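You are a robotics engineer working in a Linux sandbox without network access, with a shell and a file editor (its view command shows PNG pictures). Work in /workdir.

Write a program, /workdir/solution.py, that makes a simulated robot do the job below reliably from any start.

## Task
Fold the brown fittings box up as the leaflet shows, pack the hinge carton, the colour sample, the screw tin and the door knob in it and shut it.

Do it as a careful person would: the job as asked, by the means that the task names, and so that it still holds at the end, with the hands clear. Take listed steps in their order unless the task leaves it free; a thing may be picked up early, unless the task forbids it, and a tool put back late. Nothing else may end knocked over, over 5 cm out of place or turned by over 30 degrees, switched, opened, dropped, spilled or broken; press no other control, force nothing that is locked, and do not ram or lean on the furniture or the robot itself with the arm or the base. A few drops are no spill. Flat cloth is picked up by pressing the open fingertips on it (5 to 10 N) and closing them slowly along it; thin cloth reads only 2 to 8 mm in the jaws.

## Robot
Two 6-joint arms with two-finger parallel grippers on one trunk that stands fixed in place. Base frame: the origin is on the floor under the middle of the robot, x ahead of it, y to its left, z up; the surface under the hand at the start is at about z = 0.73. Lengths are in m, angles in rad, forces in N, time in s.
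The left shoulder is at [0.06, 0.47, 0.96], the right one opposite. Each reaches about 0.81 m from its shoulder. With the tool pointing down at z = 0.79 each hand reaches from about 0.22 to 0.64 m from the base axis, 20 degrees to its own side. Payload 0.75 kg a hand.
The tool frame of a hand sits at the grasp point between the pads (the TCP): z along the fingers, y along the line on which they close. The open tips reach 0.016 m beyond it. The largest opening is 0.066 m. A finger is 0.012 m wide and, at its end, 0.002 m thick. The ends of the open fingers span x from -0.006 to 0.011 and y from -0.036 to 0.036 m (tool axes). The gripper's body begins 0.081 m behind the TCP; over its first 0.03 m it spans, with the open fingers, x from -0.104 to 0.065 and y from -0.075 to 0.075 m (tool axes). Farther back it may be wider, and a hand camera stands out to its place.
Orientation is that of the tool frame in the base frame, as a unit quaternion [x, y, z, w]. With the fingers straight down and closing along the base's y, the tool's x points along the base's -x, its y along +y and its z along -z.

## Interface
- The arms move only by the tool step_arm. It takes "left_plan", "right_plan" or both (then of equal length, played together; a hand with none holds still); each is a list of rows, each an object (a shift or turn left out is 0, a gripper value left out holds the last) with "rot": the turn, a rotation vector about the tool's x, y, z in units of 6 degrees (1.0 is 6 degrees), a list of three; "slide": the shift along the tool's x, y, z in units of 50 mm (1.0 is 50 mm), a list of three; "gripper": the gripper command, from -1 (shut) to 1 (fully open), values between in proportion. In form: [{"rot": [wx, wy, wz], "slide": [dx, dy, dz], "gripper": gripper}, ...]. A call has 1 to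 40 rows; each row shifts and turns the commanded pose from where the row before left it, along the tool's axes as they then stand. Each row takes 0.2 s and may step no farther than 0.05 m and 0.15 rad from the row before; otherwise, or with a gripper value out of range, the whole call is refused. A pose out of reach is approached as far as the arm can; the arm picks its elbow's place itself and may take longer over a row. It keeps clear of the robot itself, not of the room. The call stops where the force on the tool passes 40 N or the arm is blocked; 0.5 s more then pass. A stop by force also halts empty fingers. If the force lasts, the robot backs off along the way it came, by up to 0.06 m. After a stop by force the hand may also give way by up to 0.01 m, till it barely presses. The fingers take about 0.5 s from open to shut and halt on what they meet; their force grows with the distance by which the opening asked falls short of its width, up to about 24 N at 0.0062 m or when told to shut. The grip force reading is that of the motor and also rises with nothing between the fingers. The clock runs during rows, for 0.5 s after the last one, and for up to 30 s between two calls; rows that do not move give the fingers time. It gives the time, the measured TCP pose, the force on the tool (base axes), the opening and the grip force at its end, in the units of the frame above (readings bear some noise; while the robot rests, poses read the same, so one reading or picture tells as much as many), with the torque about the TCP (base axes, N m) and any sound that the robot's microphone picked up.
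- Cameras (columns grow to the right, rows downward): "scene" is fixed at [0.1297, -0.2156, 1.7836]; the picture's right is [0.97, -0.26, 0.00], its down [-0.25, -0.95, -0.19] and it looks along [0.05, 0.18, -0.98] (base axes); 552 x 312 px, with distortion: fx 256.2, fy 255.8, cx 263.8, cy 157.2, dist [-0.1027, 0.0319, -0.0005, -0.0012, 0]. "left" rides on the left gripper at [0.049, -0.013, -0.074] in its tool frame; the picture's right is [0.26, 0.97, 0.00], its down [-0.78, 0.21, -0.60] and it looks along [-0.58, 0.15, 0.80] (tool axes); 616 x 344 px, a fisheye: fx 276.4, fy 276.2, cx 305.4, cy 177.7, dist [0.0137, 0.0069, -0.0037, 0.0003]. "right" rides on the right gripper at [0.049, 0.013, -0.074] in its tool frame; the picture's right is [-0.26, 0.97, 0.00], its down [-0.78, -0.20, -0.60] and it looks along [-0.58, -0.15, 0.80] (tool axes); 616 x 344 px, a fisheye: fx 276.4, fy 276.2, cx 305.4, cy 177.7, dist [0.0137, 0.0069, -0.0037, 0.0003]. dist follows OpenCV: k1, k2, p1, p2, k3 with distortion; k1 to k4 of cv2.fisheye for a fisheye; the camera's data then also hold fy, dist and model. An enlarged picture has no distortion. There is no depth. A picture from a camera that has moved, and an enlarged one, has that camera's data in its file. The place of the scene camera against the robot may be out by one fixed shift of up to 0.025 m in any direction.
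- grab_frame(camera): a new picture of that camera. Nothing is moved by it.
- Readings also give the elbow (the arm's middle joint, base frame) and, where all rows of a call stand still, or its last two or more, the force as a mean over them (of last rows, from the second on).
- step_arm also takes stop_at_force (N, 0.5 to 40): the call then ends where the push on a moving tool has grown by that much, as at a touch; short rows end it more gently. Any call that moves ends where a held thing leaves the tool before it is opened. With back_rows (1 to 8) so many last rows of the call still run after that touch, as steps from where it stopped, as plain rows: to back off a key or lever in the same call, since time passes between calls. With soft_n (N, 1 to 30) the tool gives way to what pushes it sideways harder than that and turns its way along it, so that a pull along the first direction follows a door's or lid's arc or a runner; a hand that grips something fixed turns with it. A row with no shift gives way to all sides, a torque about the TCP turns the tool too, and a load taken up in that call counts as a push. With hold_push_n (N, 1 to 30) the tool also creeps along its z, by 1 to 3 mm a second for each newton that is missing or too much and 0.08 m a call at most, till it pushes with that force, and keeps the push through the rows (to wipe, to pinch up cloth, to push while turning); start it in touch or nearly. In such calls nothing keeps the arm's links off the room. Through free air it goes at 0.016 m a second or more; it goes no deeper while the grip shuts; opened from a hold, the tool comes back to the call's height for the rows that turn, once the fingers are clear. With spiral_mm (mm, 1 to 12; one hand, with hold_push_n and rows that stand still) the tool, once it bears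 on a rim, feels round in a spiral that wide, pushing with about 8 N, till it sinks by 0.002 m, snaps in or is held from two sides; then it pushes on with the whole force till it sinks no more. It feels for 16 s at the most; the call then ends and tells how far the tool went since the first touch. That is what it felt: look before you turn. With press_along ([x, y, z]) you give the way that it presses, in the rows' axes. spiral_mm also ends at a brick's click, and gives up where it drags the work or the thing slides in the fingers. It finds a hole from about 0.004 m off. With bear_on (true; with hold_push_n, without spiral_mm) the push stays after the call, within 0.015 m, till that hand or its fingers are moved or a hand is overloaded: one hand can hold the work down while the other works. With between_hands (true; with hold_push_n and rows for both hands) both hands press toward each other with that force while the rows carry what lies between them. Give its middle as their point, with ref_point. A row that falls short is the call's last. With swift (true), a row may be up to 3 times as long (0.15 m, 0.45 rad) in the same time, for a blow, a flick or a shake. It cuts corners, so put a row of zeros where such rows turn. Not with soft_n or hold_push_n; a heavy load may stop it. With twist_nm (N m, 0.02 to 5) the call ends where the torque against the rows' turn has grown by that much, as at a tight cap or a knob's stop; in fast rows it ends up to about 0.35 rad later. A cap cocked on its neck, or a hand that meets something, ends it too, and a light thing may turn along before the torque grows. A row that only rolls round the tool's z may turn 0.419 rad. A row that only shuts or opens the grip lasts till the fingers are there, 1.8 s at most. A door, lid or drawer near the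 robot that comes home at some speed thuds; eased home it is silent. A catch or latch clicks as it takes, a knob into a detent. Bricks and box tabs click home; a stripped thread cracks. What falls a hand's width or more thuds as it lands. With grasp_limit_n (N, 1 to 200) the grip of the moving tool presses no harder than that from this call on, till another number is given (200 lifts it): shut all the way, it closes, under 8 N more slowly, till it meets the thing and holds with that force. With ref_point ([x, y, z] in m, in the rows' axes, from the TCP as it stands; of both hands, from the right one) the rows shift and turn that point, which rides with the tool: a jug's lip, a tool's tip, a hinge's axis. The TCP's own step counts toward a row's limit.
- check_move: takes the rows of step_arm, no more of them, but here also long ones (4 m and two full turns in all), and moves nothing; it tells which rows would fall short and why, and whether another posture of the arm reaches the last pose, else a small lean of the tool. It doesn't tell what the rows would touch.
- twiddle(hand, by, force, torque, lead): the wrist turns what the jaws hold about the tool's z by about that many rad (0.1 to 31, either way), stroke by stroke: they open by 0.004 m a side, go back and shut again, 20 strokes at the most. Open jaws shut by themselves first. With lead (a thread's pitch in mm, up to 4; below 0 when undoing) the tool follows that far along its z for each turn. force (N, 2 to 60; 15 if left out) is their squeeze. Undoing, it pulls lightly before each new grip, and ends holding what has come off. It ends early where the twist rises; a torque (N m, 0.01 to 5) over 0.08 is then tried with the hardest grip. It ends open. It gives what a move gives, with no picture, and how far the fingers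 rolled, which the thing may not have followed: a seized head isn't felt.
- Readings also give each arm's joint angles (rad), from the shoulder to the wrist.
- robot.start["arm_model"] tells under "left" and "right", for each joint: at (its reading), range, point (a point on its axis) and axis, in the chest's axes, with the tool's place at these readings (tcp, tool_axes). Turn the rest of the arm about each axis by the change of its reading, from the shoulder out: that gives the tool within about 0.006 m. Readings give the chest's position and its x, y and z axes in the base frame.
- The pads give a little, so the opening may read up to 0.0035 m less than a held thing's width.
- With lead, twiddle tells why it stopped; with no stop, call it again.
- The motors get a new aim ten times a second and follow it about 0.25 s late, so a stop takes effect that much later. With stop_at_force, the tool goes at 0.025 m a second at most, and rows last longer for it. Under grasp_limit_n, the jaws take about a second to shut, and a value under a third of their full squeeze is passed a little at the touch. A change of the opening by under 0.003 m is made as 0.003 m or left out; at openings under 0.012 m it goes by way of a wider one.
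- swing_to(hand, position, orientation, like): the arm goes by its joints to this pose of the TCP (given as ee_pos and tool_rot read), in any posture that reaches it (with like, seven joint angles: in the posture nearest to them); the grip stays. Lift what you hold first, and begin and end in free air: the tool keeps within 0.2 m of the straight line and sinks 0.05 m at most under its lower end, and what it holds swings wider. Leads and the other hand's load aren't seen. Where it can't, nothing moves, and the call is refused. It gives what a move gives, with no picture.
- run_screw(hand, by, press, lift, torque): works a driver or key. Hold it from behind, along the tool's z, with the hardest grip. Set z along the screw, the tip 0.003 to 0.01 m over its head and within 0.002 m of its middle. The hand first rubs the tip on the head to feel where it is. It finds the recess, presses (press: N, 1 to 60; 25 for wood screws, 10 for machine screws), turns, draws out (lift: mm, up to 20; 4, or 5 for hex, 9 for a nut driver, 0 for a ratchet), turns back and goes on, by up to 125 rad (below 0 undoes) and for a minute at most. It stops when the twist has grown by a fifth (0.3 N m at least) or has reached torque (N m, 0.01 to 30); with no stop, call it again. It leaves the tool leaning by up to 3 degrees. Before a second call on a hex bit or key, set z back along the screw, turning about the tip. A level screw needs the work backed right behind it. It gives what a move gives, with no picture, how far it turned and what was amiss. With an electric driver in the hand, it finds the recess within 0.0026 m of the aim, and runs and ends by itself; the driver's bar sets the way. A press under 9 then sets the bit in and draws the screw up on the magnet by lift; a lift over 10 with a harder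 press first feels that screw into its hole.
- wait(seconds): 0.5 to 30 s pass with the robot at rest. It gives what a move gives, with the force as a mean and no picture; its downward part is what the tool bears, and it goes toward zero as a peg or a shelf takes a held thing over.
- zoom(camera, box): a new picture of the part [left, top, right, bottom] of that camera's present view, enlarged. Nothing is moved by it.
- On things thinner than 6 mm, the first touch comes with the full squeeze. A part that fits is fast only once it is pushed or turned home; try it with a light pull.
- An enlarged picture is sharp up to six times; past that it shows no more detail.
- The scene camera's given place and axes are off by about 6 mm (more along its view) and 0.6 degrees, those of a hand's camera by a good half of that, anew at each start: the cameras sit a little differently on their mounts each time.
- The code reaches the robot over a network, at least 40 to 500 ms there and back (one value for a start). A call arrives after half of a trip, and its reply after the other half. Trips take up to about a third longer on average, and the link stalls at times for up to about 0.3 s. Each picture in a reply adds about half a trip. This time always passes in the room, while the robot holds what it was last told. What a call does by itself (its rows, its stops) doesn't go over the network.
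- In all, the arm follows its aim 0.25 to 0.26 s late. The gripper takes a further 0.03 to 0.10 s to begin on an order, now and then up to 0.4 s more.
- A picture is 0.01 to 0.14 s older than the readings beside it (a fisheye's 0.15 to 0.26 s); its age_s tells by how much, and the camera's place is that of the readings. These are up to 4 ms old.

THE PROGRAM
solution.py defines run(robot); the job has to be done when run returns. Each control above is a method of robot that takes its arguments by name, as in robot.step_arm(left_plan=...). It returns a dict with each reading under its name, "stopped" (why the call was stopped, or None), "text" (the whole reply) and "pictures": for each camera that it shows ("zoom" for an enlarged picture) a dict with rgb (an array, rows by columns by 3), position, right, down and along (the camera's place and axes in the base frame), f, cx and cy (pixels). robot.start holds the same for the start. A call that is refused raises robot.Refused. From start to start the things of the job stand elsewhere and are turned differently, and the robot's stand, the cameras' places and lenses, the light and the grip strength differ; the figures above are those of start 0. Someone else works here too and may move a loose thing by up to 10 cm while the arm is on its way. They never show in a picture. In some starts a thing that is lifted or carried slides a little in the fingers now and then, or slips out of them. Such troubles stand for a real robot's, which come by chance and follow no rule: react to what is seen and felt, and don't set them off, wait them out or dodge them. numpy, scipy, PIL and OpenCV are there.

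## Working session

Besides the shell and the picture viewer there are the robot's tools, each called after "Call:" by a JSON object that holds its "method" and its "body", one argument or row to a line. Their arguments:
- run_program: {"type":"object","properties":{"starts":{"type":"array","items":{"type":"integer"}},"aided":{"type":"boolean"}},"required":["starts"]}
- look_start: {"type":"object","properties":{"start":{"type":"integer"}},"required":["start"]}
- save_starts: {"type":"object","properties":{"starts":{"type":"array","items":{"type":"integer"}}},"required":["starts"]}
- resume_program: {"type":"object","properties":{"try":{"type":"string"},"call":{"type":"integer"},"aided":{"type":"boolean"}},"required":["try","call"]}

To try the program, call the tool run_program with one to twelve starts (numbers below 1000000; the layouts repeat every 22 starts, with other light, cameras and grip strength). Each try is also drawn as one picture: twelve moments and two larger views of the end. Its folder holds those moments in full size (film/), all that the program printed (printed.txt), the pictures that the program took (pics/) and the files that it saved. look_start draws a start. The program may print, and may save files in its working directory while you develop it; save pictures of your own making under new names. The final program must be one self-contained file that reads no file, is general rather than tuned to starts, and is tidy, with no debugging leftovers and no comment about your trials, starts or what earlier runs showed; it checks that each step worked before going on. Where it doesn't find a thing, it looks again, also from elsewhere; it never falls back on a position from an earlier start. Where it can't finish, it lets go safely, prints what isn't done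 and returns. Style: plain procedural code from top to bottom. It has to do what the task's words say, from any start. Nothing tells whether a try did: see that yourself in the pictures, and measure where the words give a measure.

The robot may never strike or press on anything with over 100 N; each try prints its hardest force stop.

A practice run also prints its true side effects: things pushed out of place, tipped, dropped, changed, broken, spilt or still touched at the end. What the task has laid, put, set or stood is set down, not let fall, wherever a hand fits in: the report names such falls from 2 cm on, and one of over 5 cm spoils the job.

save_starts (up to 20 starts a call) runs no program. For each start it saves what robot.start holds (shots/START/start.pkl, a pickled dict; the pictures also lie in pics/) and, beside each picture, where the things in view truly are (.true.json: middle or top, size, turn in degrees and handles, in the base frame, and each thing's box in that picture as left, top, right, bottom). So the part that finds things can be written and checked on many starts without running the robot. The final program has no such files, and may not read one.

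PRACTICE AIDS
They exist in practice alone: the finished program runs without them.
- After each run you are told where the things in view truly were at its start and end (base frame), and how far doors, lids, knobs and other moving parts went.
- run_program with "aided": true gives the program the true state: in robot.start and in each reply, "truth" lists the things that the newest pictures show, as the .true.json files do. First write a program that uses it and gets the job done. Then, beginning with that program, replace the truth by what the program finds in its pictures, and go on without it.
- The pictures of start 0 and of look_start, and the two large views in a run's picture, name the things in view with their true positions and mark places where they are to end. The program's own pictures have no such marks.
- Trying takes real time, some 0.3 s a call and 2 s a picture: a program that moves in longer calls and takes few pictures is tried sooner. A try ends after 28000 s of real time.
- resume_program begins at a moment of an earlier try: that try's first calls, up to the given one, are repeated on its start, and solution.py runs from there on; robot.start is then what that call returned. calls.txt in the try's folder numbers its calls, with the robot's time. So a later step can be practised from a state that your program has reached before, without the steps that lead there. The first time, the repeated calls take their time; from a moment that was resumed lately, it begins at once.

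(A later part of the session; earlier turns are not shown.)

View /workdir/runs/105_start214/film.png

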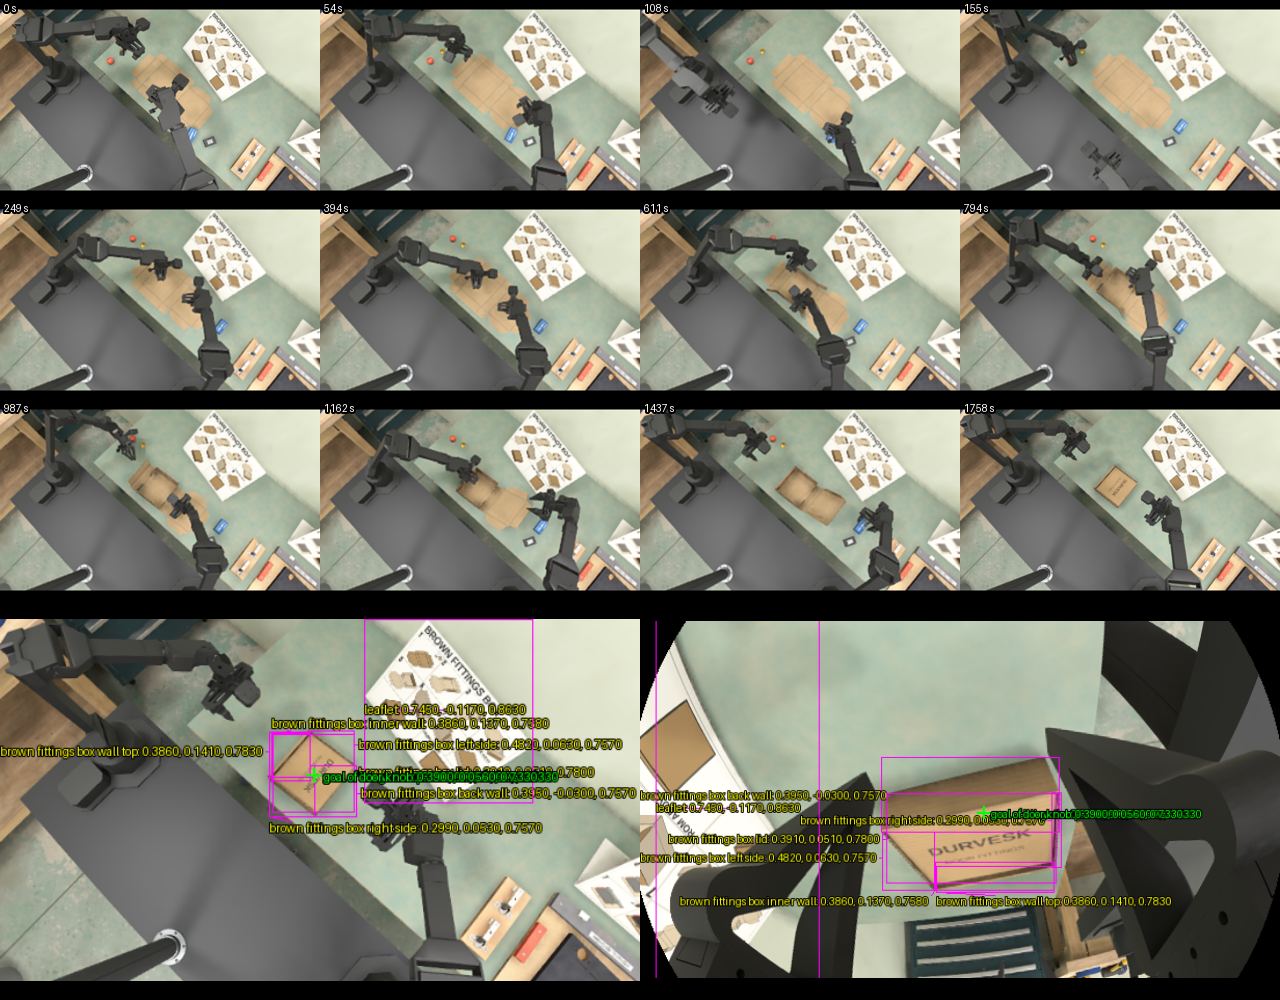

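Call:
{"method": "run_program", "body": {
  "starts": [222,223,224,225,226,227,228,229,230,231]
}}

```text
start 222: the program ran to its end; ended at 1555 s after 875 calls; force stops 0; side effects: none; picture: runs/106_start222/film.png
truly, at the start (base frame, m): brown fittings box middle [0.396, 0.153, 0.731], turned 159.0 degrees; hinge carton middle [0.458, -0.386, 0.741], turned 179.0 degrees; brown fittings box inside top [0.396, 0.151, 0.733], turned 159.0 degrees; colour sample middle [0.334, -0.338, 0.739], turned 41.0 degrees; screw tin middle [0.65, 0.398, 0.74], turned -29.0 degrees; door knob middle [0.387, 0.433, 0.741], turned -147.0 degrees; brown fittings box lid middle [0.318, -0.052, 0.731], turned to 0.0 degrees (shut 90.0, open 0.0); brown fittings box left lid wing middle [0.416, -0.093, 0.731], turned to 0.0 degrees (shut 90.0, open 0.0); brown fittings box lid flap middle [0.281, -0.147, 0.731], turned to 0.0 degrees (shut 90.0, open 0.0); brown fittings box back wall middle [0.356, 0.048, 0.731], turned to -0.0 degrees (shut 90.0, open 0.0); brown fittings box right lid wing middle [0.217, -0.016, 0.731], turned to 0.0 degrees (shut 90.0, open 0.0); brown fittings box left back ear middle [0.466, 0.007, 0.731], turned to 0.0 degrees (shut 90.0, open 0.0); brown fittings box front wall middle [0.437, 0.258, 0.731], turned to -0.0 degrees (shut 90.0, open 0.0); brown fittings box right front ear middle [0.327, 0.3, 0.731], turned to -0.0 degrees (shut 90.0, open 0.0); brown fittings box wall top middle [0.447, 0.285, 0.731], turned to -0.0 degrees (shut 90.0, open 0.0); brown fittings box inner wall middle [0.457, 0.311, 0.731], turned to -0.0 degrees (shut 90.0, open 0.0)
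truly, at the end (base frame, m): brown fittings box middle [0.387, 0.059, 0.731], turned -176.0 degrees; brown fittings box inside top [0.387, 0.057, 0.733], turned -176.0 degrees; brown fittings box wall top middle [0.382, 0.142, 0.783], turned to 83.0 degrees (shut 90.0, open 0.0); brown fittings box back wall middle [0.393, -0.029, 0.757], turned to 87.7 degrees (shut 90.0, open 0.0); brown fittings box front wall middle [0.382, 0.145, 0.757], turned to 89.5 degrees (shut 90.0, open 0.0); brown fittings box inner wall middle [0.382, 0.138, 0.758], turned to 96.1 degrees (shut 90.0, open 0.0); brown fittings box lid flap middle [0.383, 0.134, 0.755], turned to 85.3 degrees (shut 90.0, open 0.0); brown fittings box lid middle [0.388, 0.052, 0.779], turned to 94.5 degrees (shut 90.0, open 0.0); brown fittings box right lid wing middle [0.302, 0.049, 0.759], turned to 93.1 degrees (shut 90.0, open 0.0); brown fittings box right side middle [0.296, 0.053, 0.757], turned to 89.9 degrees (shut 90.0, open 0.0); brown fittings box left lid wing middle [0.472, 0.059, 0.76], turned to 97.9 degrees (shut 90.0, open 0.0); brown fittings box left side middle [0.479, 0.064, 0.757], turned to 89.8 degrees (shut 90.0, open 0.0); concealed hinge middle [0.326, -0.515, 0.752], turned -90.0 degrees; concealed hinge middle [0.446, -0.515, 0.752], turned -90.0 degrees; hinge holder middle [0.383, -0.515, 0.742], turned -90.0 degrees; leaflet middle [0.696, 0.126, 0.863], turned -99.0 degrees
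truly, parts that move: brown fittings box lid turns from 90 (shut) to 0 (open) degrees: 0 at the start, -9.9 to 94.5 on the way, 94.5 at the end; brown fittings box left lid wing turns from 90 (shut) to 0 (open) degrees: 0 at the start, -0.5 to 165.9 on the way, 97.9 at the end; brown fittings box lid flap turns from 90 (shut) to 0 (open) degrees: 0 at the start, -19.5 to 113.1 on the way, 85.3 at the end; brown fittings box back wall turns from 90 (shut) to 0 (open) degrees: -0 at the start, -0.7 to 90.6 on the way, 87.7 at the end; brown fittings box right lid wing turns from 90 (shut) to 0 (open) degrees: 0 at the start, -0.3 to 155.8 on the way, 93.1 at the end; brown fittings box left back ear turns from 90 (shut) to 0 (open) degrees: 0 at the start, -37.8 to 153.7 on the way, 89.5 at the end; brown fittings box front wall turns from 90 (shut) to 0 (open) degrees: -0 at the start, -0 to 90.5 on the way, 89.5 at the end; brown fittings box right front ear turns from 90 (shut) to 0 (open) degrees: -0 at the start, -54.3 to 149.8 on the way, 89.6 at the end

start 223: the program ran to its end; ended at 1262 s after 913 calls; force stops 0; side effects: none; picture: runs/106_start223/film.png
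truly, at the start (base frame, m): brown fittings box middle [0.47, 0.04, 0.731], turned 168.0 degrees; hinge carton middle [0.51, -0.357, 0.741], turned 154.0 degrees; brown fittings box inside top [0.469, 0.038, 0.733], turned 168.0 degrees; colour sample middle [0.391, -0.453, 0.739], turned -120.0 degrees; screw tin middle [0.437, 0.325, 0.74], turned -175.0 degrees; door knob middle [0.539, 0.379, 0.741], turned -131.0 degrees; brown fittings box right side middle [0.355, 0.065, 0.731], turned to 0.0 degrees (shut 90.0, open 0.0); brown fittings box right lid wing middle [0.318, -0.155, 0.731], turned to 0.0 degrees (shut 90.0, open 0.0); brown fittings box right front ear middle [0.38, 0.175, 0.731], turned to -0.0 degrees (shut 90.0, open 0.0); brown fittings box right back ear middle [0.331, -0.045, 0.731], turned to 0.0 degrees (shut 90.0, open 0.0); brown fittings box lid middle [0.423, -0.175, 0.731], turned to 0.0 degrees (shut 90.0, open 0.0); brown fittings box back wall middle [0.446, -0.07, 0.731], turned to -0.0 degrees (shut 90.0, open 0.0); brown fittings box front wall middle [0.494, 0.149, 0.731], turned to -0.0 degrees (shut 90.0, open 0.0); brown fittings box lid flap middle [0.401, -0.275, 0.731], turned to 0.0 degrees (shut 90.0, open 0.0); brown fittings box wall top middle [0.5, 0.177, 0.731], turned to -0.0 degrees (shut 90.0, open 0.0); brown fittings box inner wall middle [0.506, 0.205, 0.731], turned to -0.0 degrees (shut 90.0, open 0.0)
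truly, at the end (base frame, m): brown fittings box wall top middle [0.397, 0.13, 0.783], turned to 85.2 degrees (shut 90.0, open 0.0); brown fittings box back wall middle [0.404, -0.041, 0.757], turned to 87.7 degrees (shut 90.0, open 0.0); brown fittings box front wall middle [0.397, 0.133, 0.757], turned to 89.5 degrees (shut 90.0, open 0.0); brown fittings box right back ear middle [0.341, -0.039, 0.757], turned to 89.5 degrees (shut 90.0, open 0.0); brown fittings box inner wall middle [0.397, 0.126, 0.758], turned to 93.9 degrees (shut 90.0, open 0.0); brown fittings box right front ear middle [0.335, 0.128, 0.757], turned to 89.6 degrees (shut 90.0, open 0.0); brown fittings box lid flap middle [0.398, 0.122, 0.755], turned to 85.3 degrees (shut 90.0, open 0.0); brown fittings box lid middle [0.401, 0.04, 0.779], turned to 94.4 degrees (shut 90.0, open 0.0); brown fittings box right lid wing middle [0.314, 0.039, 0.759], turned to 90.9 degrees (shut 90.0, open 0.0); brown fittings box right side middle [0.309, 0.043, 0.757], turned to 89.9 degrees (shut 90.0, open 0.0); brown fittings box left lid wing middle [0.485, 0.045, 0.76], turned to 97.9 degrees (shut 90.0, open 0.0); brown fittings box left side middle [0.491, 0.05, 0.757], turned to 91.1 degrees (shut 90.0, open 0.0); leaflet middle [0.822, -0.137, 0.863], turned -104.0 degrees; concealed hinge middle [0.425, -0.615, 0.752], turned -90.0 degrees
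truly, parts that move: brown fittings box right side turns from 90 (shut) to 0 (open) degrees: 0 at the start, -0.2 to 151.6 on the way, 89.9 at the end; brown fittings box right lid wing turns from 90 (shut) to 0 (open) degrees: 0 at the start, -0.1 to 161.1 on the way, 90.9 at the end; brown fittings box right front ear turns from 90 (shut) to 0 (open) degrees: -0 at the start, -47.9 to 149.9 on the way, 89.6 at the end; brown fittings box right back ear turns from 90 (shut) to 0 (open) degrees: 0 at the start, -47.8 to 149.8 on the way, 89.5 at the end; brown fittings box lid turns from 90 (shut) to 0 (open) degrees: 0 at the start, -8.3 to 94.4 on the way, 94.4 at the end; brown fittings box back wall turns from 90 (shut) to 0 (open) degrees: -0 at the start, -1.1 to 90.5 on the way, 87.7 at the end; brown fittings box front wall turns from 90 (shut) to 0 (open) degrees: -0 at the start, -0 to 90.5 on the way, 89.5 at the end; brown fittings box lid flap turns from 90 (shut) to 0 (open) degrees: 0 at the start, -21.8 to 111.6 on the way, 85.3 at the end
a move was stopped: stopped in row 5 (right hand): the held thing left the tool; the commanded pose is now the measured one; looking again

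start 224: the program ran to its end; ended at 1309 s after 941 calls; force stops 0; side effects: none; picture: runs/106_start224/film.png
truly, at the start (base frame, m): brown fittings box middle [0.417, 0.049, 0.731], turned -176.0 degrees; hinge carton middle [0.488, -0.324, 0.741], turned 168.0 degrees; brown fittings box inside top [0.417, 0.047, 0.733], turned -176.0 degrees; colour sample middle [0.584, -0.453, 0.739], turned 94.0 degrees; screw tin middle [0.569, 0.416, 0.74], turned -51.0 degrees; door knob middle [0.439, 0.392, 0.741], turned 81.0 degrees; brown fittings box right back ear middle [0.308, -0.071, 0.731], turned to 0.0 degrees (shut 90.0, open 0.0); brown fittings box right lid wing middle [0.326, -0.181, 0.731], turned to 0.0 degrees (shut 90.0, open 0.0); brown fittings box back wall middle [0.425, -0.063, 0.731], turned to -0.0 degrees (shut 90.0, open 0.0); brown fittings box lid middle [0.433, -0.17, 0.731], turned to 0.0 degrees (shut 90.0, open 0.0); brown fittings box right side middle [0.3, 0.041, 0.731], turned to -0.0 degrees (shut 90.0, open 0.0); brown fittings box inner wall middle [0.405, 0.218, 0.732], turned to -0.0 degrees (shut 90.0, open 0.0); brown fittings box wall top middle [0.407, 0.19, 0.731], turned to -0.0 degrees (shut 90.0, open 0.0); brown fittings box front wall middle [0.409, 0.161, 0.731], turned to 0.0 degrees (shut 90.0, open 0.0); brown fittings box right front ear middle [0.292, 0.153, 0.732], turned to 0.0 degrees (shut 90.0, open 0.0); brown fittings box lid flap middle [0.44, -0.272, 0.731], turned to -0.0 degrees (shut 90.0, open 0.0)
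truly, at the end (base frame, m): brown fittings box middle [0.399, 0.044, 0.731], turned -179.0 degrees; brown fittings box inside top [0.399, 0.043, 0.733], turned -179.0 degrees; brown fittings box wall top middle [0.397, 0.128, 0.783], turned to 83.3 degrees (shut 90.0, open 0.0); brown fittings box back wall middle [0.401, -0.043, 0.757], turned to 87.7 degrees (shut 90.0, open 0.0); brown fittings box front wall middle [0.397, 0.131, 0.757], turned to 89.5 degrees (shut 90.0, open 0.0); brown fittings box inner wall middle [0.397, 0.124, 0.758], turned to 95.8 degrees (shut 90.0, open 0.0); brown fittings box right back ear middle [0.338, -0.04, 0.757], turned to 89.5 degrees (shut 90.0, open 0.0); brown fittings box right front ear middle [0.335, 0.126, 0.757], turned to 89.6 degrees (shut 90.0, open 0.0); brown fittings box lid flap middle [0.397, 0.12, 0.755], turned to 85.3 degrees (shut 90.0, open 0.0); brown fittings box lid middle [0.399, 0.037, 0.779], turned to 94.5 degrees (shut 90.0, open 0.0); brown fittings box right lid wing middle [0.313, 0.038, 0.759], turned to 90.9 degrees (shut 90.0, open 0.0); brown fittings box right side middle [0.308, 0.042, 0.757], turned to 90.1 degrees (shut 90.0, open 0.0); brown fittings box left lid wing middle [0.484, 0.042, 0.76], turned to 97.8 degrees (shut 90.0, open 0.0); brown fittings box left side middle [0.491, 0.047, 0.757], turned to 89.8 degrees (shut 90.0, open 0.0); concealed hinge middle [0.426, -0.565, 0.752], turned -90.0 degrees; hinge holder middle [0.483, -0.565, 0.742], turned -90.0 degrees
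truly, parts that move: brown fittings box right back ear turns from 90 (shut) to 0 (open) degrees: 0 at the start, -55.6 to 149.9 on the way, 89.5 at the end; brown fittings box right lid wing turns from 90 (shut) to 0 (open) degrees: 0 at the start, -0.1 to 156.4 on the way, 90.9 at the end; brown fittings box back wall turns from 90 (shut) to 0 (open) degrees: -0 at the start, -1.7 to 90.5 on the way, 87.7 at the end; brown fittings box lid turns from 90 (shut) to 0 (open) degrees: 0 at the start, -10.4 to 94.5 on the way, 94.5 at the end; brown fittings box right side turns from 90 (shut) to 0 (open) degrees: -0 at the start, -0.4 to 153.7 on the way, 90.1 at the end; brown fittings box inner wall turns from 90 (shut) to 0 (open) degrees: -0 at the start, -0 to 109.1 on the way, 95.8 at the end; brown fittings box wall top turns from 90 (shut) to 0 (open) degrees: -0 at the start, -0 to 97.4 on the way, 83.3 at the end; brown fittings box front wall turns from 90 (shut) to 0 (open) degrees: 0 at the start, 0 to 90.6 on the way, 89.5 at the end

start 225: the program ran to its end; ended at 1364 s after 877 calls; force stops 0; side effects: none; picture: runs/106_start225/film.png
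truly, at the start (base frame, m): brown fittings box middle [0.461, -0.015, 0.731], turned -171.0 degrees; hinge carton middle [0.297, -0.492, 0.741], turned -133.0 degrees; brown fittings box inside top [0.461, -0.017, 0.733], turned -171.0 degrees; colour sample middle [0.281, -0.374, 0.739], turned -27.0 degrees; screw tin middle [0.584, 0.226, 0.74], turned -128.0 degrees; door knob middle [0.354, 0.304, 0.741], turned 78.0 degrees; brown fittings box right lid wing middle [0.392, -0.252, 0.731], turned to 0.0 degrees (shut 90.0, open 0.0); brown fittings box right front ear middle [0.327, 0.077, 0.731], turned to -0.0 degrees (shut 90.0, open 0.0); brown fittings box lid middle [0.497, -0.231, 0.731], turned to 0.0 degrees (shut 90.0, open 0.0); brown fittings box right back ear middle [0.364, -0.145, 0.731], turned to 0.0 degrees (shut 90.0, open 0.0); brown fittings box back wall middle [0.479, -0.126, 0.731], turned to -0.0 degrees (shut 90.0, open 0.0); brown fittings box front wall middle [0.443, 0.096, 0.731], turned to -0.0 degrees (shut 90.0, open 0.0); brown fittings box wall top middle [0.438, 0.124, 0.731], turned to -0.0 degrees (shut 90.0, open 0.0); brown fittings box inner wall middle [0.433, 0.152, 0.731], turned to -0.0 degrees (shut 90.0, open 0.0); brown fittings box lid flap middle [0.514, -0.332, 0.731], turned to 0.0 degrees (shut 90.0, open 0.0); brown fittings box right side middle [0.345, -0.034, 0.731], turned to 0.0 degrees (shut 90.0, open 0.0)
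truly, at the end (base frame, m): brown fittings box middle [0.395, 0.045, 0.731], turned 178.0 degrees; brown fittings box wall top middle [0.398, 0.128, 0.783], turned to 86.1 degrees (shut 90.0, open 0.0); brown fittings box back wall middle [0.391, -0.043, 0.757], turned to 87.7 degrees (shut 90.0, open 0.0); brown fittings box front wall middle [0.398, 0.132, 0.757], turned to 89.5 degrees (shut 90.0, open 0.0); brown fittings box inner wall middle [0.398, 0.124, 0.758], turned to 93.1 degrees (shut 90.0, open 0.0); brown fittings box right back ear middle [0.329, -0.036, 0.757], turned to 89.5 degrees (shut 90.0, open 0.0); brown fittings box lid flap middle [0.397, 0.12, 0.755], turned to 85.1 degrees (shut 90.0, open 0.0); brown fittings box lid middle [0.394, 0.038, 0.779], turned to 94.6 degrees (shut 90.0, open 0.0); brown fittings box right lid wing middle [0.309, 0.043, 0.759], turned to 94.1 degrees (shut 90.0, open 0.0); brown fittings box right side middle [0.303, 0.048, 0.757], turned to 89.9 degrees (shut 90.0, open 0.0); brown fittings box left lid wing middle [0.479, 0.037, 0.759], turned to 97.5 degrees (shut 90.0, open 0.0); brown fittings box left side middle [0.486, 0.041, 0.757], turned to 90.0 degrees (shut 90.0, open 0.0); leaflet middle [0.747, -0.094, 0.863], turned -80.0 degrees
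truly, parts that move: brown fittings box right lid wing turns from 90 (shut) to 0 (open) degrees: 0 at the start, 0 to 161.3 on the way, 94.1 at the end; brown fittings box right front ear turns from 90 (shut) to 0 (open) degrees: -0 at the start, -63.7 to 151.5 on the way, 89.6 at the end; brown fittings box lid turns from 90 (shut) to 0 (open) degrees: 0 at the start, -11.4 to 94.6 on the way, 94.6 at the end; brown fittings box right back ear turns from 90 (shut) to 0 (open) degrees: 0 at the start, -63.6 to 150 on the way, 89.5 at the end; brown fittings box back wall turns from 90 (shut) to 0 (open) degrees: -0 at the start, -1.7 to 90.5 on the way, 87.7 at the end; brown fittings box front wall turns from 90 (shut) to 0 (open) degrees: -0 at the start, -0 to 90.5 on the way, 89.5 at the end; brown fittings box wall top turns from 90 (shut) to 0 (open) degrees: -0 at the start, -0 to 97.6 on the way, 86.1 at the end; brown fittings box inner wall turns from 90 (shut) to 0 (open) degrees: -0 at the start, -0 to 110.6 on the way, 93.1 at the end

start 226: the program ran to its end; ended at 1413 s after 1072 calls; force stops 0; side effects: none; picture: runs/106_start226/film.png
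truly, at the start (base frame, m): brown fittings box middle [0.47, -0.011, 0.731], turned 13.0 degrees; hinge carton middle [0.512, -0.386, 0.741], turned 114.0 degrees; brown fittings box inside top [0.469, -0.01, 0.733], turned 13.0 degrees; colour sample middle [0.38, -0.342, 0.739], turned -96.0 degrees; screw tin middle [0.292, 0.396, 0.74], turned -64.0 degrees; door knob middle [0.388, 0.434, 0.741], turned 66.0 degrees; brown fittings box left front ear middle [0.381, -0.148, 0.731], turned to -0.0 degrees (shut 90.0, open 0.0); brown fittings box inner wall middle [0.508, -0.177, 0.731], turned to -0.0 degrees (shut 90.0, open 0.0); brown fittings box wall top middle [0.502, -0.149, 0.731], turned to -0.0 degrees (shut 90.0, open 0.0); brown fittings box front wall middle [0.495, -0.121, 0.731], turned to -0.0 degrees (shut 90.0, open 0.0); brown fittings box left lid wing middle [0.315, 0.181, 0.731], turned to 0.0 degrees (shut 90.0, open 0.0); brown fittings box lid middle [0.42, 0.202, 0.731], turned to 0.0 degrees (shut 90.0, open 0.0); brown fittings box lid flap middle [0.397, 0.302, 0.731], turned to 0.0 degrees (shut 90.0, open 0.0); brown fittings box left side middle [0.356, -0.038, 0.731], turned to 0.0 degrees (shut 90.0, open 0.0); brown fittings box back wall middle [0.444, 0.098, 0.731], turned to -0.0 degrees (shut 90.0, open 0.0); brown fittings box left back ear middle [0.33, 0.071, 0.731], turned to 0.0 degrees (shut 90.0, open 0.0)
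truly, at the end (base frame, m): brown fittings box middle [0.389, -0.047, 0.731], turned 0.0 degrees; brown fittings box inside top [0.389, -0.046, 0.733], turned 0.0 degrees; brown fittings box wall top middle [0.389, -0.131, 0.783], turned to 84.6 degrees (shut 90.0, open 0.0); brown fittings box back wall middle [0.39, 0.04, 0.757], turned to 87.7 degrees (shut 90.0, open 0.0); brown fittings box front wall middle [0.389, -0.134, 0.757], turned to 89.5 degrees (shut 90.0, open 0.0); brown fittings box inner wall middle [0.389, -0.127, 0.758], turned to 94.6 degrees (shut 90.0, open 0.0); brown fittings box lid flap middle [0.389, -0.122, 0.755], turned to 85.1 degrees (shut 90.0, open 0.0); brown fittings box lid middle [0.389, -0.04, 0.779], turned to 94.6 degrees (shut 90.0, open 0.0); brown fittings box left lid wing middle [0.303, -0.042, 0.759], turned to 92.9 degrees (shut 90.0, open 0.0); brown fittings box left side middle [0.298, -0.047, 0.757], turned to 90.0 degrees (shut 90.0, open 0.0); brown fittings box right lid wing middle [0.474, -0.043, 0.759], turned to 95.5 degrees (shut 90.0, open 0.0); brown fittings box right side middle [0.48, -0.048, 0.757], turned to 91.4 degrees (shut 90.0, open 0.0); concealed hinge middle [0.325, -0.615, 0.752], turned -90.0 degrees; hinge holder middle [0.383, -0.615, 0.742], turned -90.0 degrees; concealed hinge middle [0.445, -0.615, 0.752], turned -90.0 degrees; leaflet middle [0.734, -0.081, 0.863], turned -86.0 degrees
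truly, parts that move: brown fittings box left front ear turns from 90 (shut) to 0 (open) degrees: -0 at the start, -52.1 to 149.1 on the way, 89.6 at the end; brown fittings box inner wall turns from 90 (shut) to 0 (open) degrees: -0 at the start, -0.1 to 109.1 on the way, 94.6 at the end; brown fittings box wall top turns from 90 (shut) to 0 (open) degrees: -0 at the start, -0.1 to 97.8 on the way, 84.6 at the end; brown fittings box front wall turns from 90 (shut) to 0 (open) degrees: -0 at the start, -0 to 90.5 on the way, 89.5 at the end; brown fittings box left lid wing turns from 90 (shut) to 0 (open) degrees: 0 at the start, 0 to 161.8 on the way, 92.9 at the end; brown fittings box lid turns from 90 (shut) to 0 (open) degrees: 0 at the start, -9.2 to 94.6 on the way, 94.6 at the end; brown fittings box lid flap turns from 90 (shut) to 0 (open) degrees: 0 at the start, -20 to 104.5 on the way, 85.1 at the end; brown fittings box left side turns from 90 (shut) to 0 (open) degrees: 0 at the start, 0 to 152.9 on the way, 90 at the end
the colour sample is not where it was put; looking again
the colour sample is not where it was; looking again
the colour sample is not where it was; looking again
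the colour sample is not where it was; looking again
the colour sample is not where it was; looking again
the colour sample is not where it was; looking again
the colour sample is not where it was; looking again

start 227: the program ran to its end; ended at 1339 s after 972 calls; force stops 0; side effects: none; picture: runs/106_start227/film.png
truly, at the start (base frame, m): brown fittings box middle [0.41, -0.046, 0.731], turned 163.0 degrees; hinge carton middle [0.6, -0.426, 0.741], turned 69.0 degrees; brown fittings box inside top [0.409, -0.047, 0.733], turned 163.0 degrees; colour sample middle [0.342, -0.493, 0.739], turned 145.0 degrees; screw tin middle [0.315, 0.197, 0.74], turned 130.0 degrees; door knob middle [0.364, 0.266, 0.741], turned 94.0 degrees; brown fittings box left lid wing middle [0.447, -0.29, 0.731], turned to 0.0 degrees (shut 90.0, open 0.0); brown fittings box lid middle [0.346, -0.255, 0.731], turned to 0.0 degrees (shut 90.0, open 0.0); brown fittings box left back ear middle [0.489, -0.187, 0.731], turned to 0.0 degrees (shut 90.0, open 0.0); brown fittings box back wall middle [0.377, -0.153, 0.731], turned to -0.0 degrees (shut 90.0, open 0.0); brown fittings box lid flap middle [0.316, -0.353, 0.731], turned to 0.0 degrees (shut 90.0, open 0.0); brown fittings box right front ear middle [0.331, 0.096, 0.731], turned to -0.0 degrees (shut 90.0, open 0.0); brown fittings box right side middle [0.298, -0.011, 0.731], turned to 0.0 degrees (shut 90.0, open 0.0); brown fittings box front wall middle [0.443, 0.062, 0.731], turned to -0.0 degrees (shut 90.0, open 0.0); brown fittings box wall top middle [0.451, 0.089, 0.731], turned to -0.0 degrees (shut 90.0, open 0.0); brown fittings box inner wall middle [0.459, 0.117, 0.731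], turned to -0.0 degrees (shut 90.0, open 0.0)
truly, at the end (base frame, m): brown fittings box middle [0.384, 0.052, 0.731], turned 179.0 degrees; brown fittings box wall top middle [0.384, 0.135, 0.783], turned to 85.4 degrees (shut 90.0, open 0.0); brown fittings box front wall middle [0.384, 0.139, 0.757], turned to 89.5 degrees (shut 90.0, open 0.0); brown fittings box back wall middle [0.383, -0.036, 0.757], turned to 87.7 degrees (shut 90.0, open 0.0); brown fittings box inner wall middle [0.384, 0.131, 0.758], turned to 93.8 degrees (shut 90.0, open 0.0); brown fittings box right back ear middle [0.32, -0.031, 0.757], turned to 89.5 degrees (shut 90.0, open 0.0); brown fittings box lid flap middle [0.384, 0.127, 0.755], turned to 85.2 degrees (shut 90.0, open 0.0); brown fittings box lid middle [0.384, 0.045, 0.779], turned to 94.6 degrees (shut 90.0, open 0.0); brown fittings box right lid wing middle [0.299, 0.048, 0.759], turned to 96.7 degrees (shut 90.0, open 0.0); brown fittings box right side middle [0.292, 0.053, 0.757], turned to 90.1 degrees (shut 90.0, open 0.0); brown fittings box left lid wing middle [0.468, 0.046, 0.759], turned to 98.7 degrees (shut 90.0, open 0.0); brown fittings box left side middle [0.475, 0.051, 0.757], turned to 89.6 degrees (shut 90.0, open 0.0); leaflet middle [0.767, -0.076, 0.863], turned -105.0 degrees
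truly, parts that move: brown fittings box left lid wing turns from 90 (shut) to 0 (open) degrees: 0 at the start, -0.1 to 162.9 on the way, 98.7 at the end; brown fittings box lid turns from 90 (shut) to 0 (open) degrees: 0 at the start, -12.4 to 94.6 on the way, 94.6 at the end; brown fittings box left back ear turns from 90 (shut) to 0 (open) degrees: 0 at the start, -29 to 149.9 on the way, 89.5 at the end; brown fittings box back wall turns from 90 (shut) to 0 (open) degrees: -0 at the start, -1.3 to 90.5 on the way, 87.7 at the end; brown fittings box lid flap turns from 90 (shut) to 0 (open) degrees: 0 at the start, -18.7 to 106.9 on the way, 85.2 at the end; brown fittings box right front ear turns from 90 (shut) to 0 (open) degrees: -0 at the start, -46.5 to 150.7 on the way, 89.6 at the end; brown fittings box right side turns from 90 (shut) to 0 (open) degrees: 0 at the start, 0 to 151.3 on the way, 90.1 at the end; brown fittings box front wall turns from 90 (shut) to 0 (open) degrees: -0 at the start, -0 to 90.6 on the way, 89.5 at the end

start 228: the program ran to its end; ended at 1252 s after 896 calls; force stops 0; side effects: none; picture: runs/106_start228/film.png
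truly, at the start (base frame, m): brown fittings box middle [0.505, 0.004, 0.731], turned -177.0 degrees; hinge carton middle [0.43, -0.497, 0.741], turned 8.0 degrees; brown fittings box inside top [0.505, 0.003, 0.733], turned -177.0 degrees; colour sample middle [0.528, -0.404, 0.739], turned 163.0 degrees; screw tin middle [0.381, 0.349, 0.74], turned -87.0 degrees; door knob middle [0.278, 0.182, 0.741], turned -82.0 degrees; brown fittings box lid flap middle [0.52, -0.317, 0.731], turned to 0.0 degrees (shut 90.0, open 0.0); brown fittings box right lid wing middle [0.408, -0.223, 0.731], turned to 0.0 degrees (shut 90.0, open 0.0); brown fittings box lid middle [0.515, -0.215, 0.731], turned to 0.0 degrees (shut 90.0, open 0.0); brown fittings box left lid wing middle [0.622, -0.213, 0.731], turned to 0.0 degrees (shut 90.0, open 0.0); brown fittings box back wall middle [0.51, -0.108, 0.731], turned to -0.0 degrees (shut 90.0, open 0.0); brown fittings box right back ear middle [0.393, -0.113, 0.731], turned to 0.0 degrees (shut 90.0, open 0.0); brown fittings box right front ear middle [0.383, 0.111, 0.731], turned to -0.0 degrees (shut 90.0, open 0.0); brown fittings box right side middle [0.388, -0.001, 0.731], turned to 0.0 degrees (shut 90.0, open 0.0); brown fittings box front wall middle [0.5, 0.117, 0.731], turned to -0.0 degrees (shut 90.0, open 0.0); brown fittings box left back ear middle [0.627, -0.102, 0.731], turned to 0.0 degrees (shut 90.0, open 0.0)
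truly, at the end (base frame, m): brown fittings box wall top middle [0.39, 0.128, 0.783], turned to 87.1 degrees (shut 90.0, open 0.0); brown fittings box back wall middle [0.395, -0.043, 0.757], turned to 87.7 degrees (shut 90.0, open 0.0); brown fittings box front wall middle [0.39, 0.131, 0.757], turned to 89.4 degrees (shut 90.0, open 0.0); brown fittings box right back ear middle [0.332, -0.041, 0.757], turned to 89.5 degrees (shut 90.0, open 0.0); brown fittings box inner wall middle [0.39, 0.124, 0.758], turned to 92.1 degrees (shut 90.0, open 0.0); brown fittings box lid flap middle [0.39, 0.12, 0.755], turned to 85.2 degrees (shut 90.0, open 0.0); brown fittings box lid middle [0.393, 0.037, 0.779], turned to 94.6 degrees (shut 90.0, open 0.0); brown fittings box right lid wing middle [0.306, 0.037, 0.759], turned to 90.1 degrees (shut 90.0, open 0.0); brown fittings box right side middle [0.301, 0.041, 0.757], turned to 89.9 degrees (shut 90.0, open 0.0); brown fittings box left lid wing middle [0.477, 0.043, 0.759], turned to 98.2 degrees (shut 90.0, open 0.0); brown fittings box left side middle [0.484, 0.047, 0.757], turned to 89.9 degrees (shut 90.0, open 0.0); leaflet middle [0.781, -0.053, 0.863], turned -94.0 degrees; concealed hinge middle [0.375, -0.615, 0.752], turned -90.0 degrees; hinge holder middle [0.433, -0.615, 0.742], turned -90.0 degrees
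truly, parts that move: brown fittings box lid flap turns from 90 (shut) to 0 (open) degrees: 0 at the start, -19.5 to 111.1 on the way, 85.2 at the end; brown fittings box right lid wing turns from 90 (shut) to 0 (open) degrees: 0 at the start, 0 to 154.6 on the way, 90.1 at the end; brown fittings box lid turns from 90 (shut) to 0 (open) degrees: 0 at the start, -8.6 to 94.6 on the way, 94.6 at the end; brown fittings box left lid wing turns from 90 (shut) to 0 (open) degrees: 0 at the start, -0.2 to 167.6 on the way, 98.2 at the end; brown fittings box back wall turns from 90 (shut) to 0 (open) degrees: -0 at the start, -0.9 to 90.5 on the way, 87.7 at the end; brown fittings box right back ear turns from 90 (shut) to 0 (open) degrees: 0 at the start, -47.8 to 149.5 on the way, 89.5 at the end; brown fittings box right front ear turns from 90 (shut) to 0 (open) degrees: -0 at the start, -47.9 to 150 on the way, 89.6 at the end; brown fittings box right side turns from 90 (shut) to 0 (open) degrees: 0 at the start, 0 to 151.3 on the way, 89.9 at the end

start 229: the program ran to its end; ended at 1251 s after 826 calls; force stops 0; side effects: none; picture: runs/106_start229/film.png
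truly, at the start (base frame, m): brown fittings box middle [0.454, 0.073, 0.731], turned -175.0 degrees; hinge carton middle [0.514, -0.366, 0.741], turned 147.0 degrees; brown fittings box inside top [0.455, 0.072, 0.733], turned -175.0 degrees; colour sample middle [0.332, -0.374, 0.739], turned 44.0 degrees; screw tin middle [0.626, 0.203, 0.74], turned -38.0 degrees; door knob middle [0.569, 0.41, 0.741], turned 113.0 degrees; brown fittings box right front ear middle [0.328, 0.175, 0.731], turned to -0.0 degrees (shut 90.0, open 0.0); brown fittings box right side middle [0.338, 0.063, 0.731], turned to 0.0 degrees (shut 90.0, open 0.0); brown fittings box right lid wing middle [0.368, -0.158, 0.731], turned to 0.0 degrees (shut 90.0, open 0.0); brown fittings box right back ear middle [0.348, -0.048, 0.731], turned to 0.0 degrees (shut 90.0, open 0.0); brown fittings box front wall middle [0.444, 0.185, 0.731], turned to -0.0 degrees (shut 90.0, open 0.0); brown fittings box wall top middle [0.442, 0.214, 0.731], turned to -0.0 degrees (shut 90.0, open 0.0); brown fittings box inner wall middle [0.439, 0.242, 0.731], turned to -0.0 degrees (shut 90.0, open 0.0); brown fittings box lid middle [0.474, -0.145, 0.731], turned to 0.0 degrees (shut 90.0, open 0.0); brown fittings box back wall middle [0.464, -0.038, 0.731], turned to -0.0 degrees (shut 90.0, open 0.0); brown fittings box lid flap middle [0.483, -0.247, 0.731], turned to 0.0 degrees (shut 90.0, open 0.0)
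truly, at the end (base frame, m): brown fittings box middle [0.385, 0.044, 0.731], turned 178.0 degrees; brown fittings box inside top [0.385, 0.042, 0.733], turned 178.0 degrees; brown fittings box wall top middle [0.388, 0.127, 0.783], turned to 85.5 degrees (shut 90.0, open 0.0); brown fittings box front wall middle [0.388, 0.13, 0.757], turned to 89.5 degrees (shut 90.0, open 0.0); brown fittings box back wall middle [0.383, -0.044, 0.757], turned to 88.6 degrees (shut 90.0, open 0.0); brown fittings box right front ear middle [0.325, 0.129, 0.757], turned to 89.6 degrees (shut 90.0, open 0.0); brown fittings box inner wall middle [0.387, 0.123, 0.758], turned to 93.6 degrees (shut 90.0, open 0.0); brown fittings box right back ear middle [0.32, -0.038, 0.757], turned to 89.5 degrees (shut 90.0, open 0.0); brown fittings box lid flap middle [0.387, 0.119, 0.755], turned to 86.2 degrees (shut 90.0, open 0.0); brown fittings box lid middle [0.385, 0.037, 0.779], turned to 93.7 degrees (shut 90.0, open 0.0); brown fittings box right lid wing middle [0.301, 0.042, 0.759], turned to 97.0 degrees (shut 90.0, open 0.0); brown fittings box right side middle [0.294, 0.046, 0.757], turned to 89.6 degrees (shut 90.0, open 0.0); brown fittings box left lid wing middle [0.469, 0.038, 0.759], turned to 98.9 degrees (shut 90.0, open 0.0); brown fittings box left side middle [0.477, 0.041, 0.757], turned to 89.6 degrees (shut 90.0, open 0.0); concealed hinge middle [0.375, -0.565, 0.752], turned -90.0 degrees; hinge holder middle [0.433, -0.565, 0.742], turned -90.0 degrees
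truly, parts that move: brown fittings box right front ear turns from 90 (shut) to 0 (open) degrees: -0 at the start, -49 to 150.2 on the way, 89.6 at the end; brown fittings box right side turns from 90 (shut) to 0 (open) degrees: 0 at the start, 0 to 151.8 on the way, 89.6 at the end; brown fittings box right lid wing turns from 90 (shut) to 0 (open) degrees: 0 at the start, 0 to 167.3 on the way, 97 at the end; brown fittings box right back ear turns from 90 (shut) to 0 (open) degrees: 0 at the start, -48.9 to 150.2 on the way, 89.5 at the end; brown fittings box front wall turns from 90 (shut) to 0 (open) degrees: -0 at the start, -0 to 90.5 on the way, 89.5 at the end; brown fittings box wall top turns from 90 (shut) to 0 (open) degrees: -0 at the start, -0 to 97.4 on the way, 85.5 at the end; brown fittings box inner wall turns from 90 (shut) to 0 (open) degrees: -0 at the start, -0 to 110 on the way, 93.6 at the end; brown fittings box lid turns from 90 (shut) to 0 (open) degrees: 0 at the start, -8.2 to 93.7 on the way, 93.7 at the end

start 230: the program ran to its end; ended at 1749 s after 1034 calls; force stops 0; side effects: none; picture: runs/106_start230/film.png
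truly, at the start (base frame, m): brown fittings box middle [0.417, 0.033, 0.731], turned -163.0 degrees; hinge carton middle [0.687, -0.239, 0.741], turned 166.0 degrees; brown fittings box inside top [0.418, 0.032, 0.733], turned -163.0 degrees; colour sample middle [0.361, -0.436, 0.739], turned -59.0 degrees; screw tin middle [0.398, 0.269, 0.74], turned 140.0 degrees; door knob middle [0.318, 0.394, 0.741], turned 170.0 degrees; brown fittings box right back ear middle [0.339, -0.108, 0.731], turned to 0.0 degrees (shut 90.0, open 0.0); brown fittings box right front ear middle [0.272, 0.106, 0.731], turned to -0.0 degrees (shut 90.0, open 0.0); brown fittings box front wall middle [0.384, 0.141, 0.731], turned to -0.0 degrees (shut 90.0, open 0.0); brown fittings box wall top middle [0.375, 0.168, 0.731], turned to -0.0 degrees (shut 90.0, open 0.0); brown fittings box right lid wing middle [0.382, -0.211, 0.731], turned to 0.0 degrees (shut 90.0, open 0.0); brown fittings box inner wall middle [0.367, 0.195, 0.731], turned to -0.0 degrees (shut 90.0, open 0.0); brown fittings box right side middle [0.306, -0.002, 0.731], turned to 0.0 degrees (shut 90.0, open 0.0); brown fittings box back wall middle [0.451, -0.074, 0.731], turned to -0.0 degrees (shut 90.0, open 0.0); brown fittings box lid middle [0.483, -0.176, 0.731], turned to 0.0 degrees (shut 90.0, open 0.0); brown fittings box left front ear middle [0.496, 0.176, 0.731], turned to -0.0 degrees (shut 90.0, open 0.0)
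truly, at the end (base frame, m): brown fittings box middle [0.392, 0.058, 0.731], turned -178.0 degrees; brown fittings box wall top middle [0.389, 0.141, 0.783], turned to 87.2 degrees (shut 90.0, open 0.0); brown fittings box front wall middle [0.389, 0.144, 0.757], turned to 89.4 degrees (shut 90.0, open 0.0); brown fittings box back wall middle [0.395, -0.03, 0.757], turned to 87.7 degrees (shut 90.0, open 0.0); brown fittings box inner wall middle [0.389, 0.137, 0.758], turned to 92.0 degrees (shut 90.0, open 0.0); brown fittings box right back ear middle [0.331, -0.028, 0.757], turned to 89.5 degrees (shut 90.0, open 0.0); brown fittings box lid middle [0.392, 0.051, 0.779], turned to 94.6 degrees (shut 90.0, open 0.0); brown fittings box right side middle [0.3, 0.054, 0.757], turned to 90.0 degrees (shut 90.0, open 0.0); brown fittings box right lid wing middle [0.306, 0.05, 0.759], turned to 92.8 degrees (shut 90.0, open 0.0); brown fittings box left lid wing middle [0.478, 0.056, 0.759], turned to 92.4 degrees (shut 90.0, open 0.0); brown fittings box left side middle [0.483, 0.061, 0.757], turned to 90.1 degrees (shut 90.0, open 0.0); concealed hinge middle [0.375, -0.565, 0.752], turned -90.0 degrees; hinge holder middle [0.433, -0.565, 0.742], turned -90.0 degrees; concealed hinge middle [0.495, -0.565, 0.752], turned -90.0 degrees; leaflet middle [0.756, 0.052, 0.863], turned -105.0 degrees
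truly, parts that move: brown fittings box right back ear turns from 90 (shut) to 0 (open) degrees: 0 at the start, -60.6 to 150.1 on the way, 89.5 at the end; brown fittings box right front ear turns from 90 (shut) to 0 (open) degrees: -0 at the start, -60.7 to 150.7 on the way, 89.6 at the end; brown fittings box front wall turns from 90 (shut) to 0 (open) degrees: -0 at the start, -0 to 90.5 on the way, 89.4 at the end; brown fittings box wall top turns from 90 (shut) to 0 (open) degrees: -0 at the start, -0 to 97.8 on the way, 87.2 at the end; brown fittings box right lid wing turns from 90 (shut) to 0 (open) degrees: 0 at the start, -0.3 to 159.9 on the way, 92.8 at the end; brown fittings box inner wall turns from 90 (shut) to 0 (open) degrees: -0 at the start, -0 to 110.6 on the way, 92 at the end; brown fittings box right side turns from 90 (shut) to 0 (open) degrees: 0 at the start, 0 to 155.3 on the way, 90 at the end; brown fittings box back wall turns from 90 (shut) to 0 (open) degrees: -0 at the start, -0.9 to 90.5 on the way, 87.7 at the end
a move was stopped: stopped in row 6 (right hand): the held thing left the tool; the commanded pose is now the measured one; looking again

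start 231: the program ran to its end; ended at 1148 s after 874 calls; force stops 0; side effects: none; picture: runs/106_start231/film.png
truly, at the start (base frame, m): brown fittings box middle [0.319, -0.029, 0.731], turned 179.0 degrees; hinge carton middle [0.384, -0.436, 0.741], turned -152.0 degrees; brown fittings box inside top [0.319, -0.031, 0.733], turned 179.0 degrees; colour sample middle [0.27, -0.468, 0.739], turned 53.0 degrees; screw tin middle [0.638, 0.087, 0.74], turned -122.0 degrees; door knob middle [0.301, 0.352, 0.741], turned -16.0 degrees; brown fittings box front wall middle [0.32, 0.083, 0.731], turned to -0.0 degrees (shut 90.0, open 0.0); brown fittings box wall top middle [0.32, 0.112, 0.731], turned to -0.0 degrees (shut 90.0, open 0.0); brown fittings box inner wall middle [0.321, 0.14, 0.731], turned to -0.0 degrees (shut 90.0, open 0.0); brown fittings box left front ear middle [0.437, 0.082, 0.731], turned to -0.0 degrees (shut 90.0, open 0.0); brown fittings box right front ear middle [0.203, 0.084, 0.731], turned to -0.0 degrees (shut 90.0, open 0.0); brown fittings box left side middle [0.436, -0.031, 0.731], turned to 0.0 degrees (shut 90.0, open 0.0); brown fittings box lid middle [0.316, -0.249, 0.731], turned to 0.0 degrees (shut 90.0, open 0.0); brown fittings box left lid wing middle [0.423, -0.253, 0.731], turned to 0.0 degrees (shut 90.0, open 0.0); brown fittings box back wall middle [0.317, -0.142, 0.731], turned to -0.0 degrees (shut 90.0, open 0.0); brown fittings box left back ear middle [0.434, -0.142, 0.731], turned to 0.0 degrees (shut 90.0, open 0.0)
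truly, at the end (base frame, m): brown fittings box middle [0.397, 0.044, 0.731], turned 179.0 degrees; brown fittings box wall top middle [0.398, 0.128, 0.783], turned to 85.5 degrees (shut 90.0, open 0.0); brown fittings box front wall middle [0.398, 0.131, 0.757], turned to 89.5 degrees (shut 90.0, open 0.0); brown fittings box back wall middle [0.395, -0.043, 0.757], turned to 87.7 degrees (shut 90.0, open 0.0); brown fittings box inner wall middle [0.398, 0.124, 0.758], turned to 93.6 degrees (shut 90.0, open 0.0); brown fittings box right front ear middle [0.336, 0.129, 0.757], turned to 89.6 degrees (shut 90.0, open 0.0); brown fittings box lid flap middle [0.398, 0.119, 0.755], turned to 85.1 degrees (shut 90.0, open 0.0); brown fittings box right back ear middle [0.332, -0.038, 0.757], turned to 89.5 degrees (shut 90.0, open 0.0); brown fittings box lid middle [0.397, 0.037, 0.779], turned to 94.6 degrees (shut 90.0, open 0.0); brown fittings box right lid wing middle [0.31, 0.041, 0.759], turned to 90.9 degrees (shut 90.0, open 0.0); brown fittings box right side middle [0.305, 0.046, 0.757], turned to 89.9 degrees (shut 90.0, open 0.0); brown fittings box left lid wing middle [0.482, 0.038, 0.759], turned to 93.7 degrees (shut 90.0, open 0.0); brown fittings box left side middle [0.488, 0.042, 0.757], turned to 90.1 degrees (shut 90.0, open 0.0); leaflet middle [0.697, -0.199, 0.863], turned -81.0 degrees
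truly, parts that move: brown fittings box front wall turns from 90 (shut) to 0 (open) degrees: -0 at the start, -0 to 90.5 on the way, 89.5 at the end; brown fittings box wall top turns from 90 (shut) to 0 (open) degrees: -0 at the start, -0 to 97.4 on the way, 85.5 at the end; brown fittings box inner wall turns from 90 (shut) to 0 (open) degrees: -0 at the start, -0 to 108.2 on the way, 93.6 at the end; brown fittings box left front ear turns from 90 (shut) to 0 (open) degrees: -0 at the start, -44.2 to 150.5 on the way, 89.6 at the end; brown fittings box right front ear turns from 90 (shut) to 0 (open) degrees: -0 at the start, -35.6 to 150.5 on the way, 89.6 at the end; brown fittings box left side turns from 90 (shut) to 0 (open) degrees: 0 at the start, 0 to 150.8 on the way, 90.1 at the end; brown fittings box lid turns from 90 (shut) to 0 (open) degrees: 0 at the start, -6.8 to 94.6 on the way, 94.6 at the end; brown fittings box left lid wing turns from 90 (shut) to 0 (open) degrees: 0 at the start, -0.1 to 157.9 on the way, 93.7 at the end
```

```bash
cd /workdir && ls runs/105_start210/pics | tail -40; tail -60 runs/105_start210/calls.txt | cut -c1-150; grep -n -i -E "open\(|imwrite|pickle|truth|trial|start [0-9]|run [0-9]|earlier|debug|log\(" solution.py
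```

```text
842_left.json
842_left.png
863_left.json
863_left.png
868_zoom.json
868_zoom.png
871_left.json
871_left.png
872_right.json
872_right.png
876_left.json
876_left.png
879_left.json
879_left.png
898_left.json
898_left.png
903_zoom.json
903_zoom.png
906_left.json
906_left.png
907_right.json
907_right.png
910_zoom.json
910_zoom.png
911_left.json
911_left.png
912_right.json
912_right.png
923_zoom.json
923_zoom.png
924_left.json
924_left.png
925_right.json
925_right.png
950_zoom.json
950_zoom.png
953_left.json
953_left.png
954_right.json
954_right.png
840 1102.1 s check_move
841 1105.2 s step_arm
842 1105.3 s check_move
843 1107.5 s step_arm
844 1107.6 s grab_frame
845 1107.7 s check_move
846 1108.5 s step_arm
847 1108.6 s check_move
848 1113.4 s step_arm
849 1113.5 s zoom
850 1113.7 s check_move
851 1117.4 s step_arm
852 1117.5 s grab_frame
853 1117.6 s grab_frame
854 1117.9 s check_move
855 1123.9 s step_arm
856 1124.0 s zoom
857 1124.1 s grab_frame
858 1124.2 s grab_frame
859 1124.5 s check_move
860 1126.7 s step_arm
861 1126.8 s check_move
862 1129.6 s step_arm
863 1129.7 s check_move
864 1132.6 s step_arm
865 1132.7 s check_move
866 1134.3 s step_arm
867 1134.4 s check_move
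868 1140.4 s step_arm
869 1140.5 s zoom
870 1140.6 s grab_frame
871 1140.7 s grab_frame
872 1141.4 s check_move
873 1142.4 s step_arm
874 1142.5 s check_move
875 1143.2 s step_arm
876 1143.3 s check_move
877 1144.1 s step_arm
878 1144.2 s check_move
879 1148.2 s step_arm
880 1148.3 s check_move
881 1151.1 s step_arm
882 1151.2 s check_move
883 1154.3 s step_arm
884 1154.4 s check_move
885 1156.2 s step_arm
886 1156.3 s check_move
887 1157.0 s step_arm
888 1169.6 s wait
889 1169.7 s check_move
890 1171.5 s step_arm
891 1171.6 s check_move
892 1173.4 s step_arm
893 1173.5 s check_move
894 1178.7 s step_arm
895 1178.7 s zoom
896 1178.9 s check_move
897 1182.7 s step_arm
898 1182.8 s grab_frame
899 1182.9 s grab_frame
588:               "light": np.log(colour.mean(2) + 8), "model": data.get("model"), "dist": data.get("dist", np.zeros(5)),
1088:    light = np.log(colours.mean(2) + 8)
```

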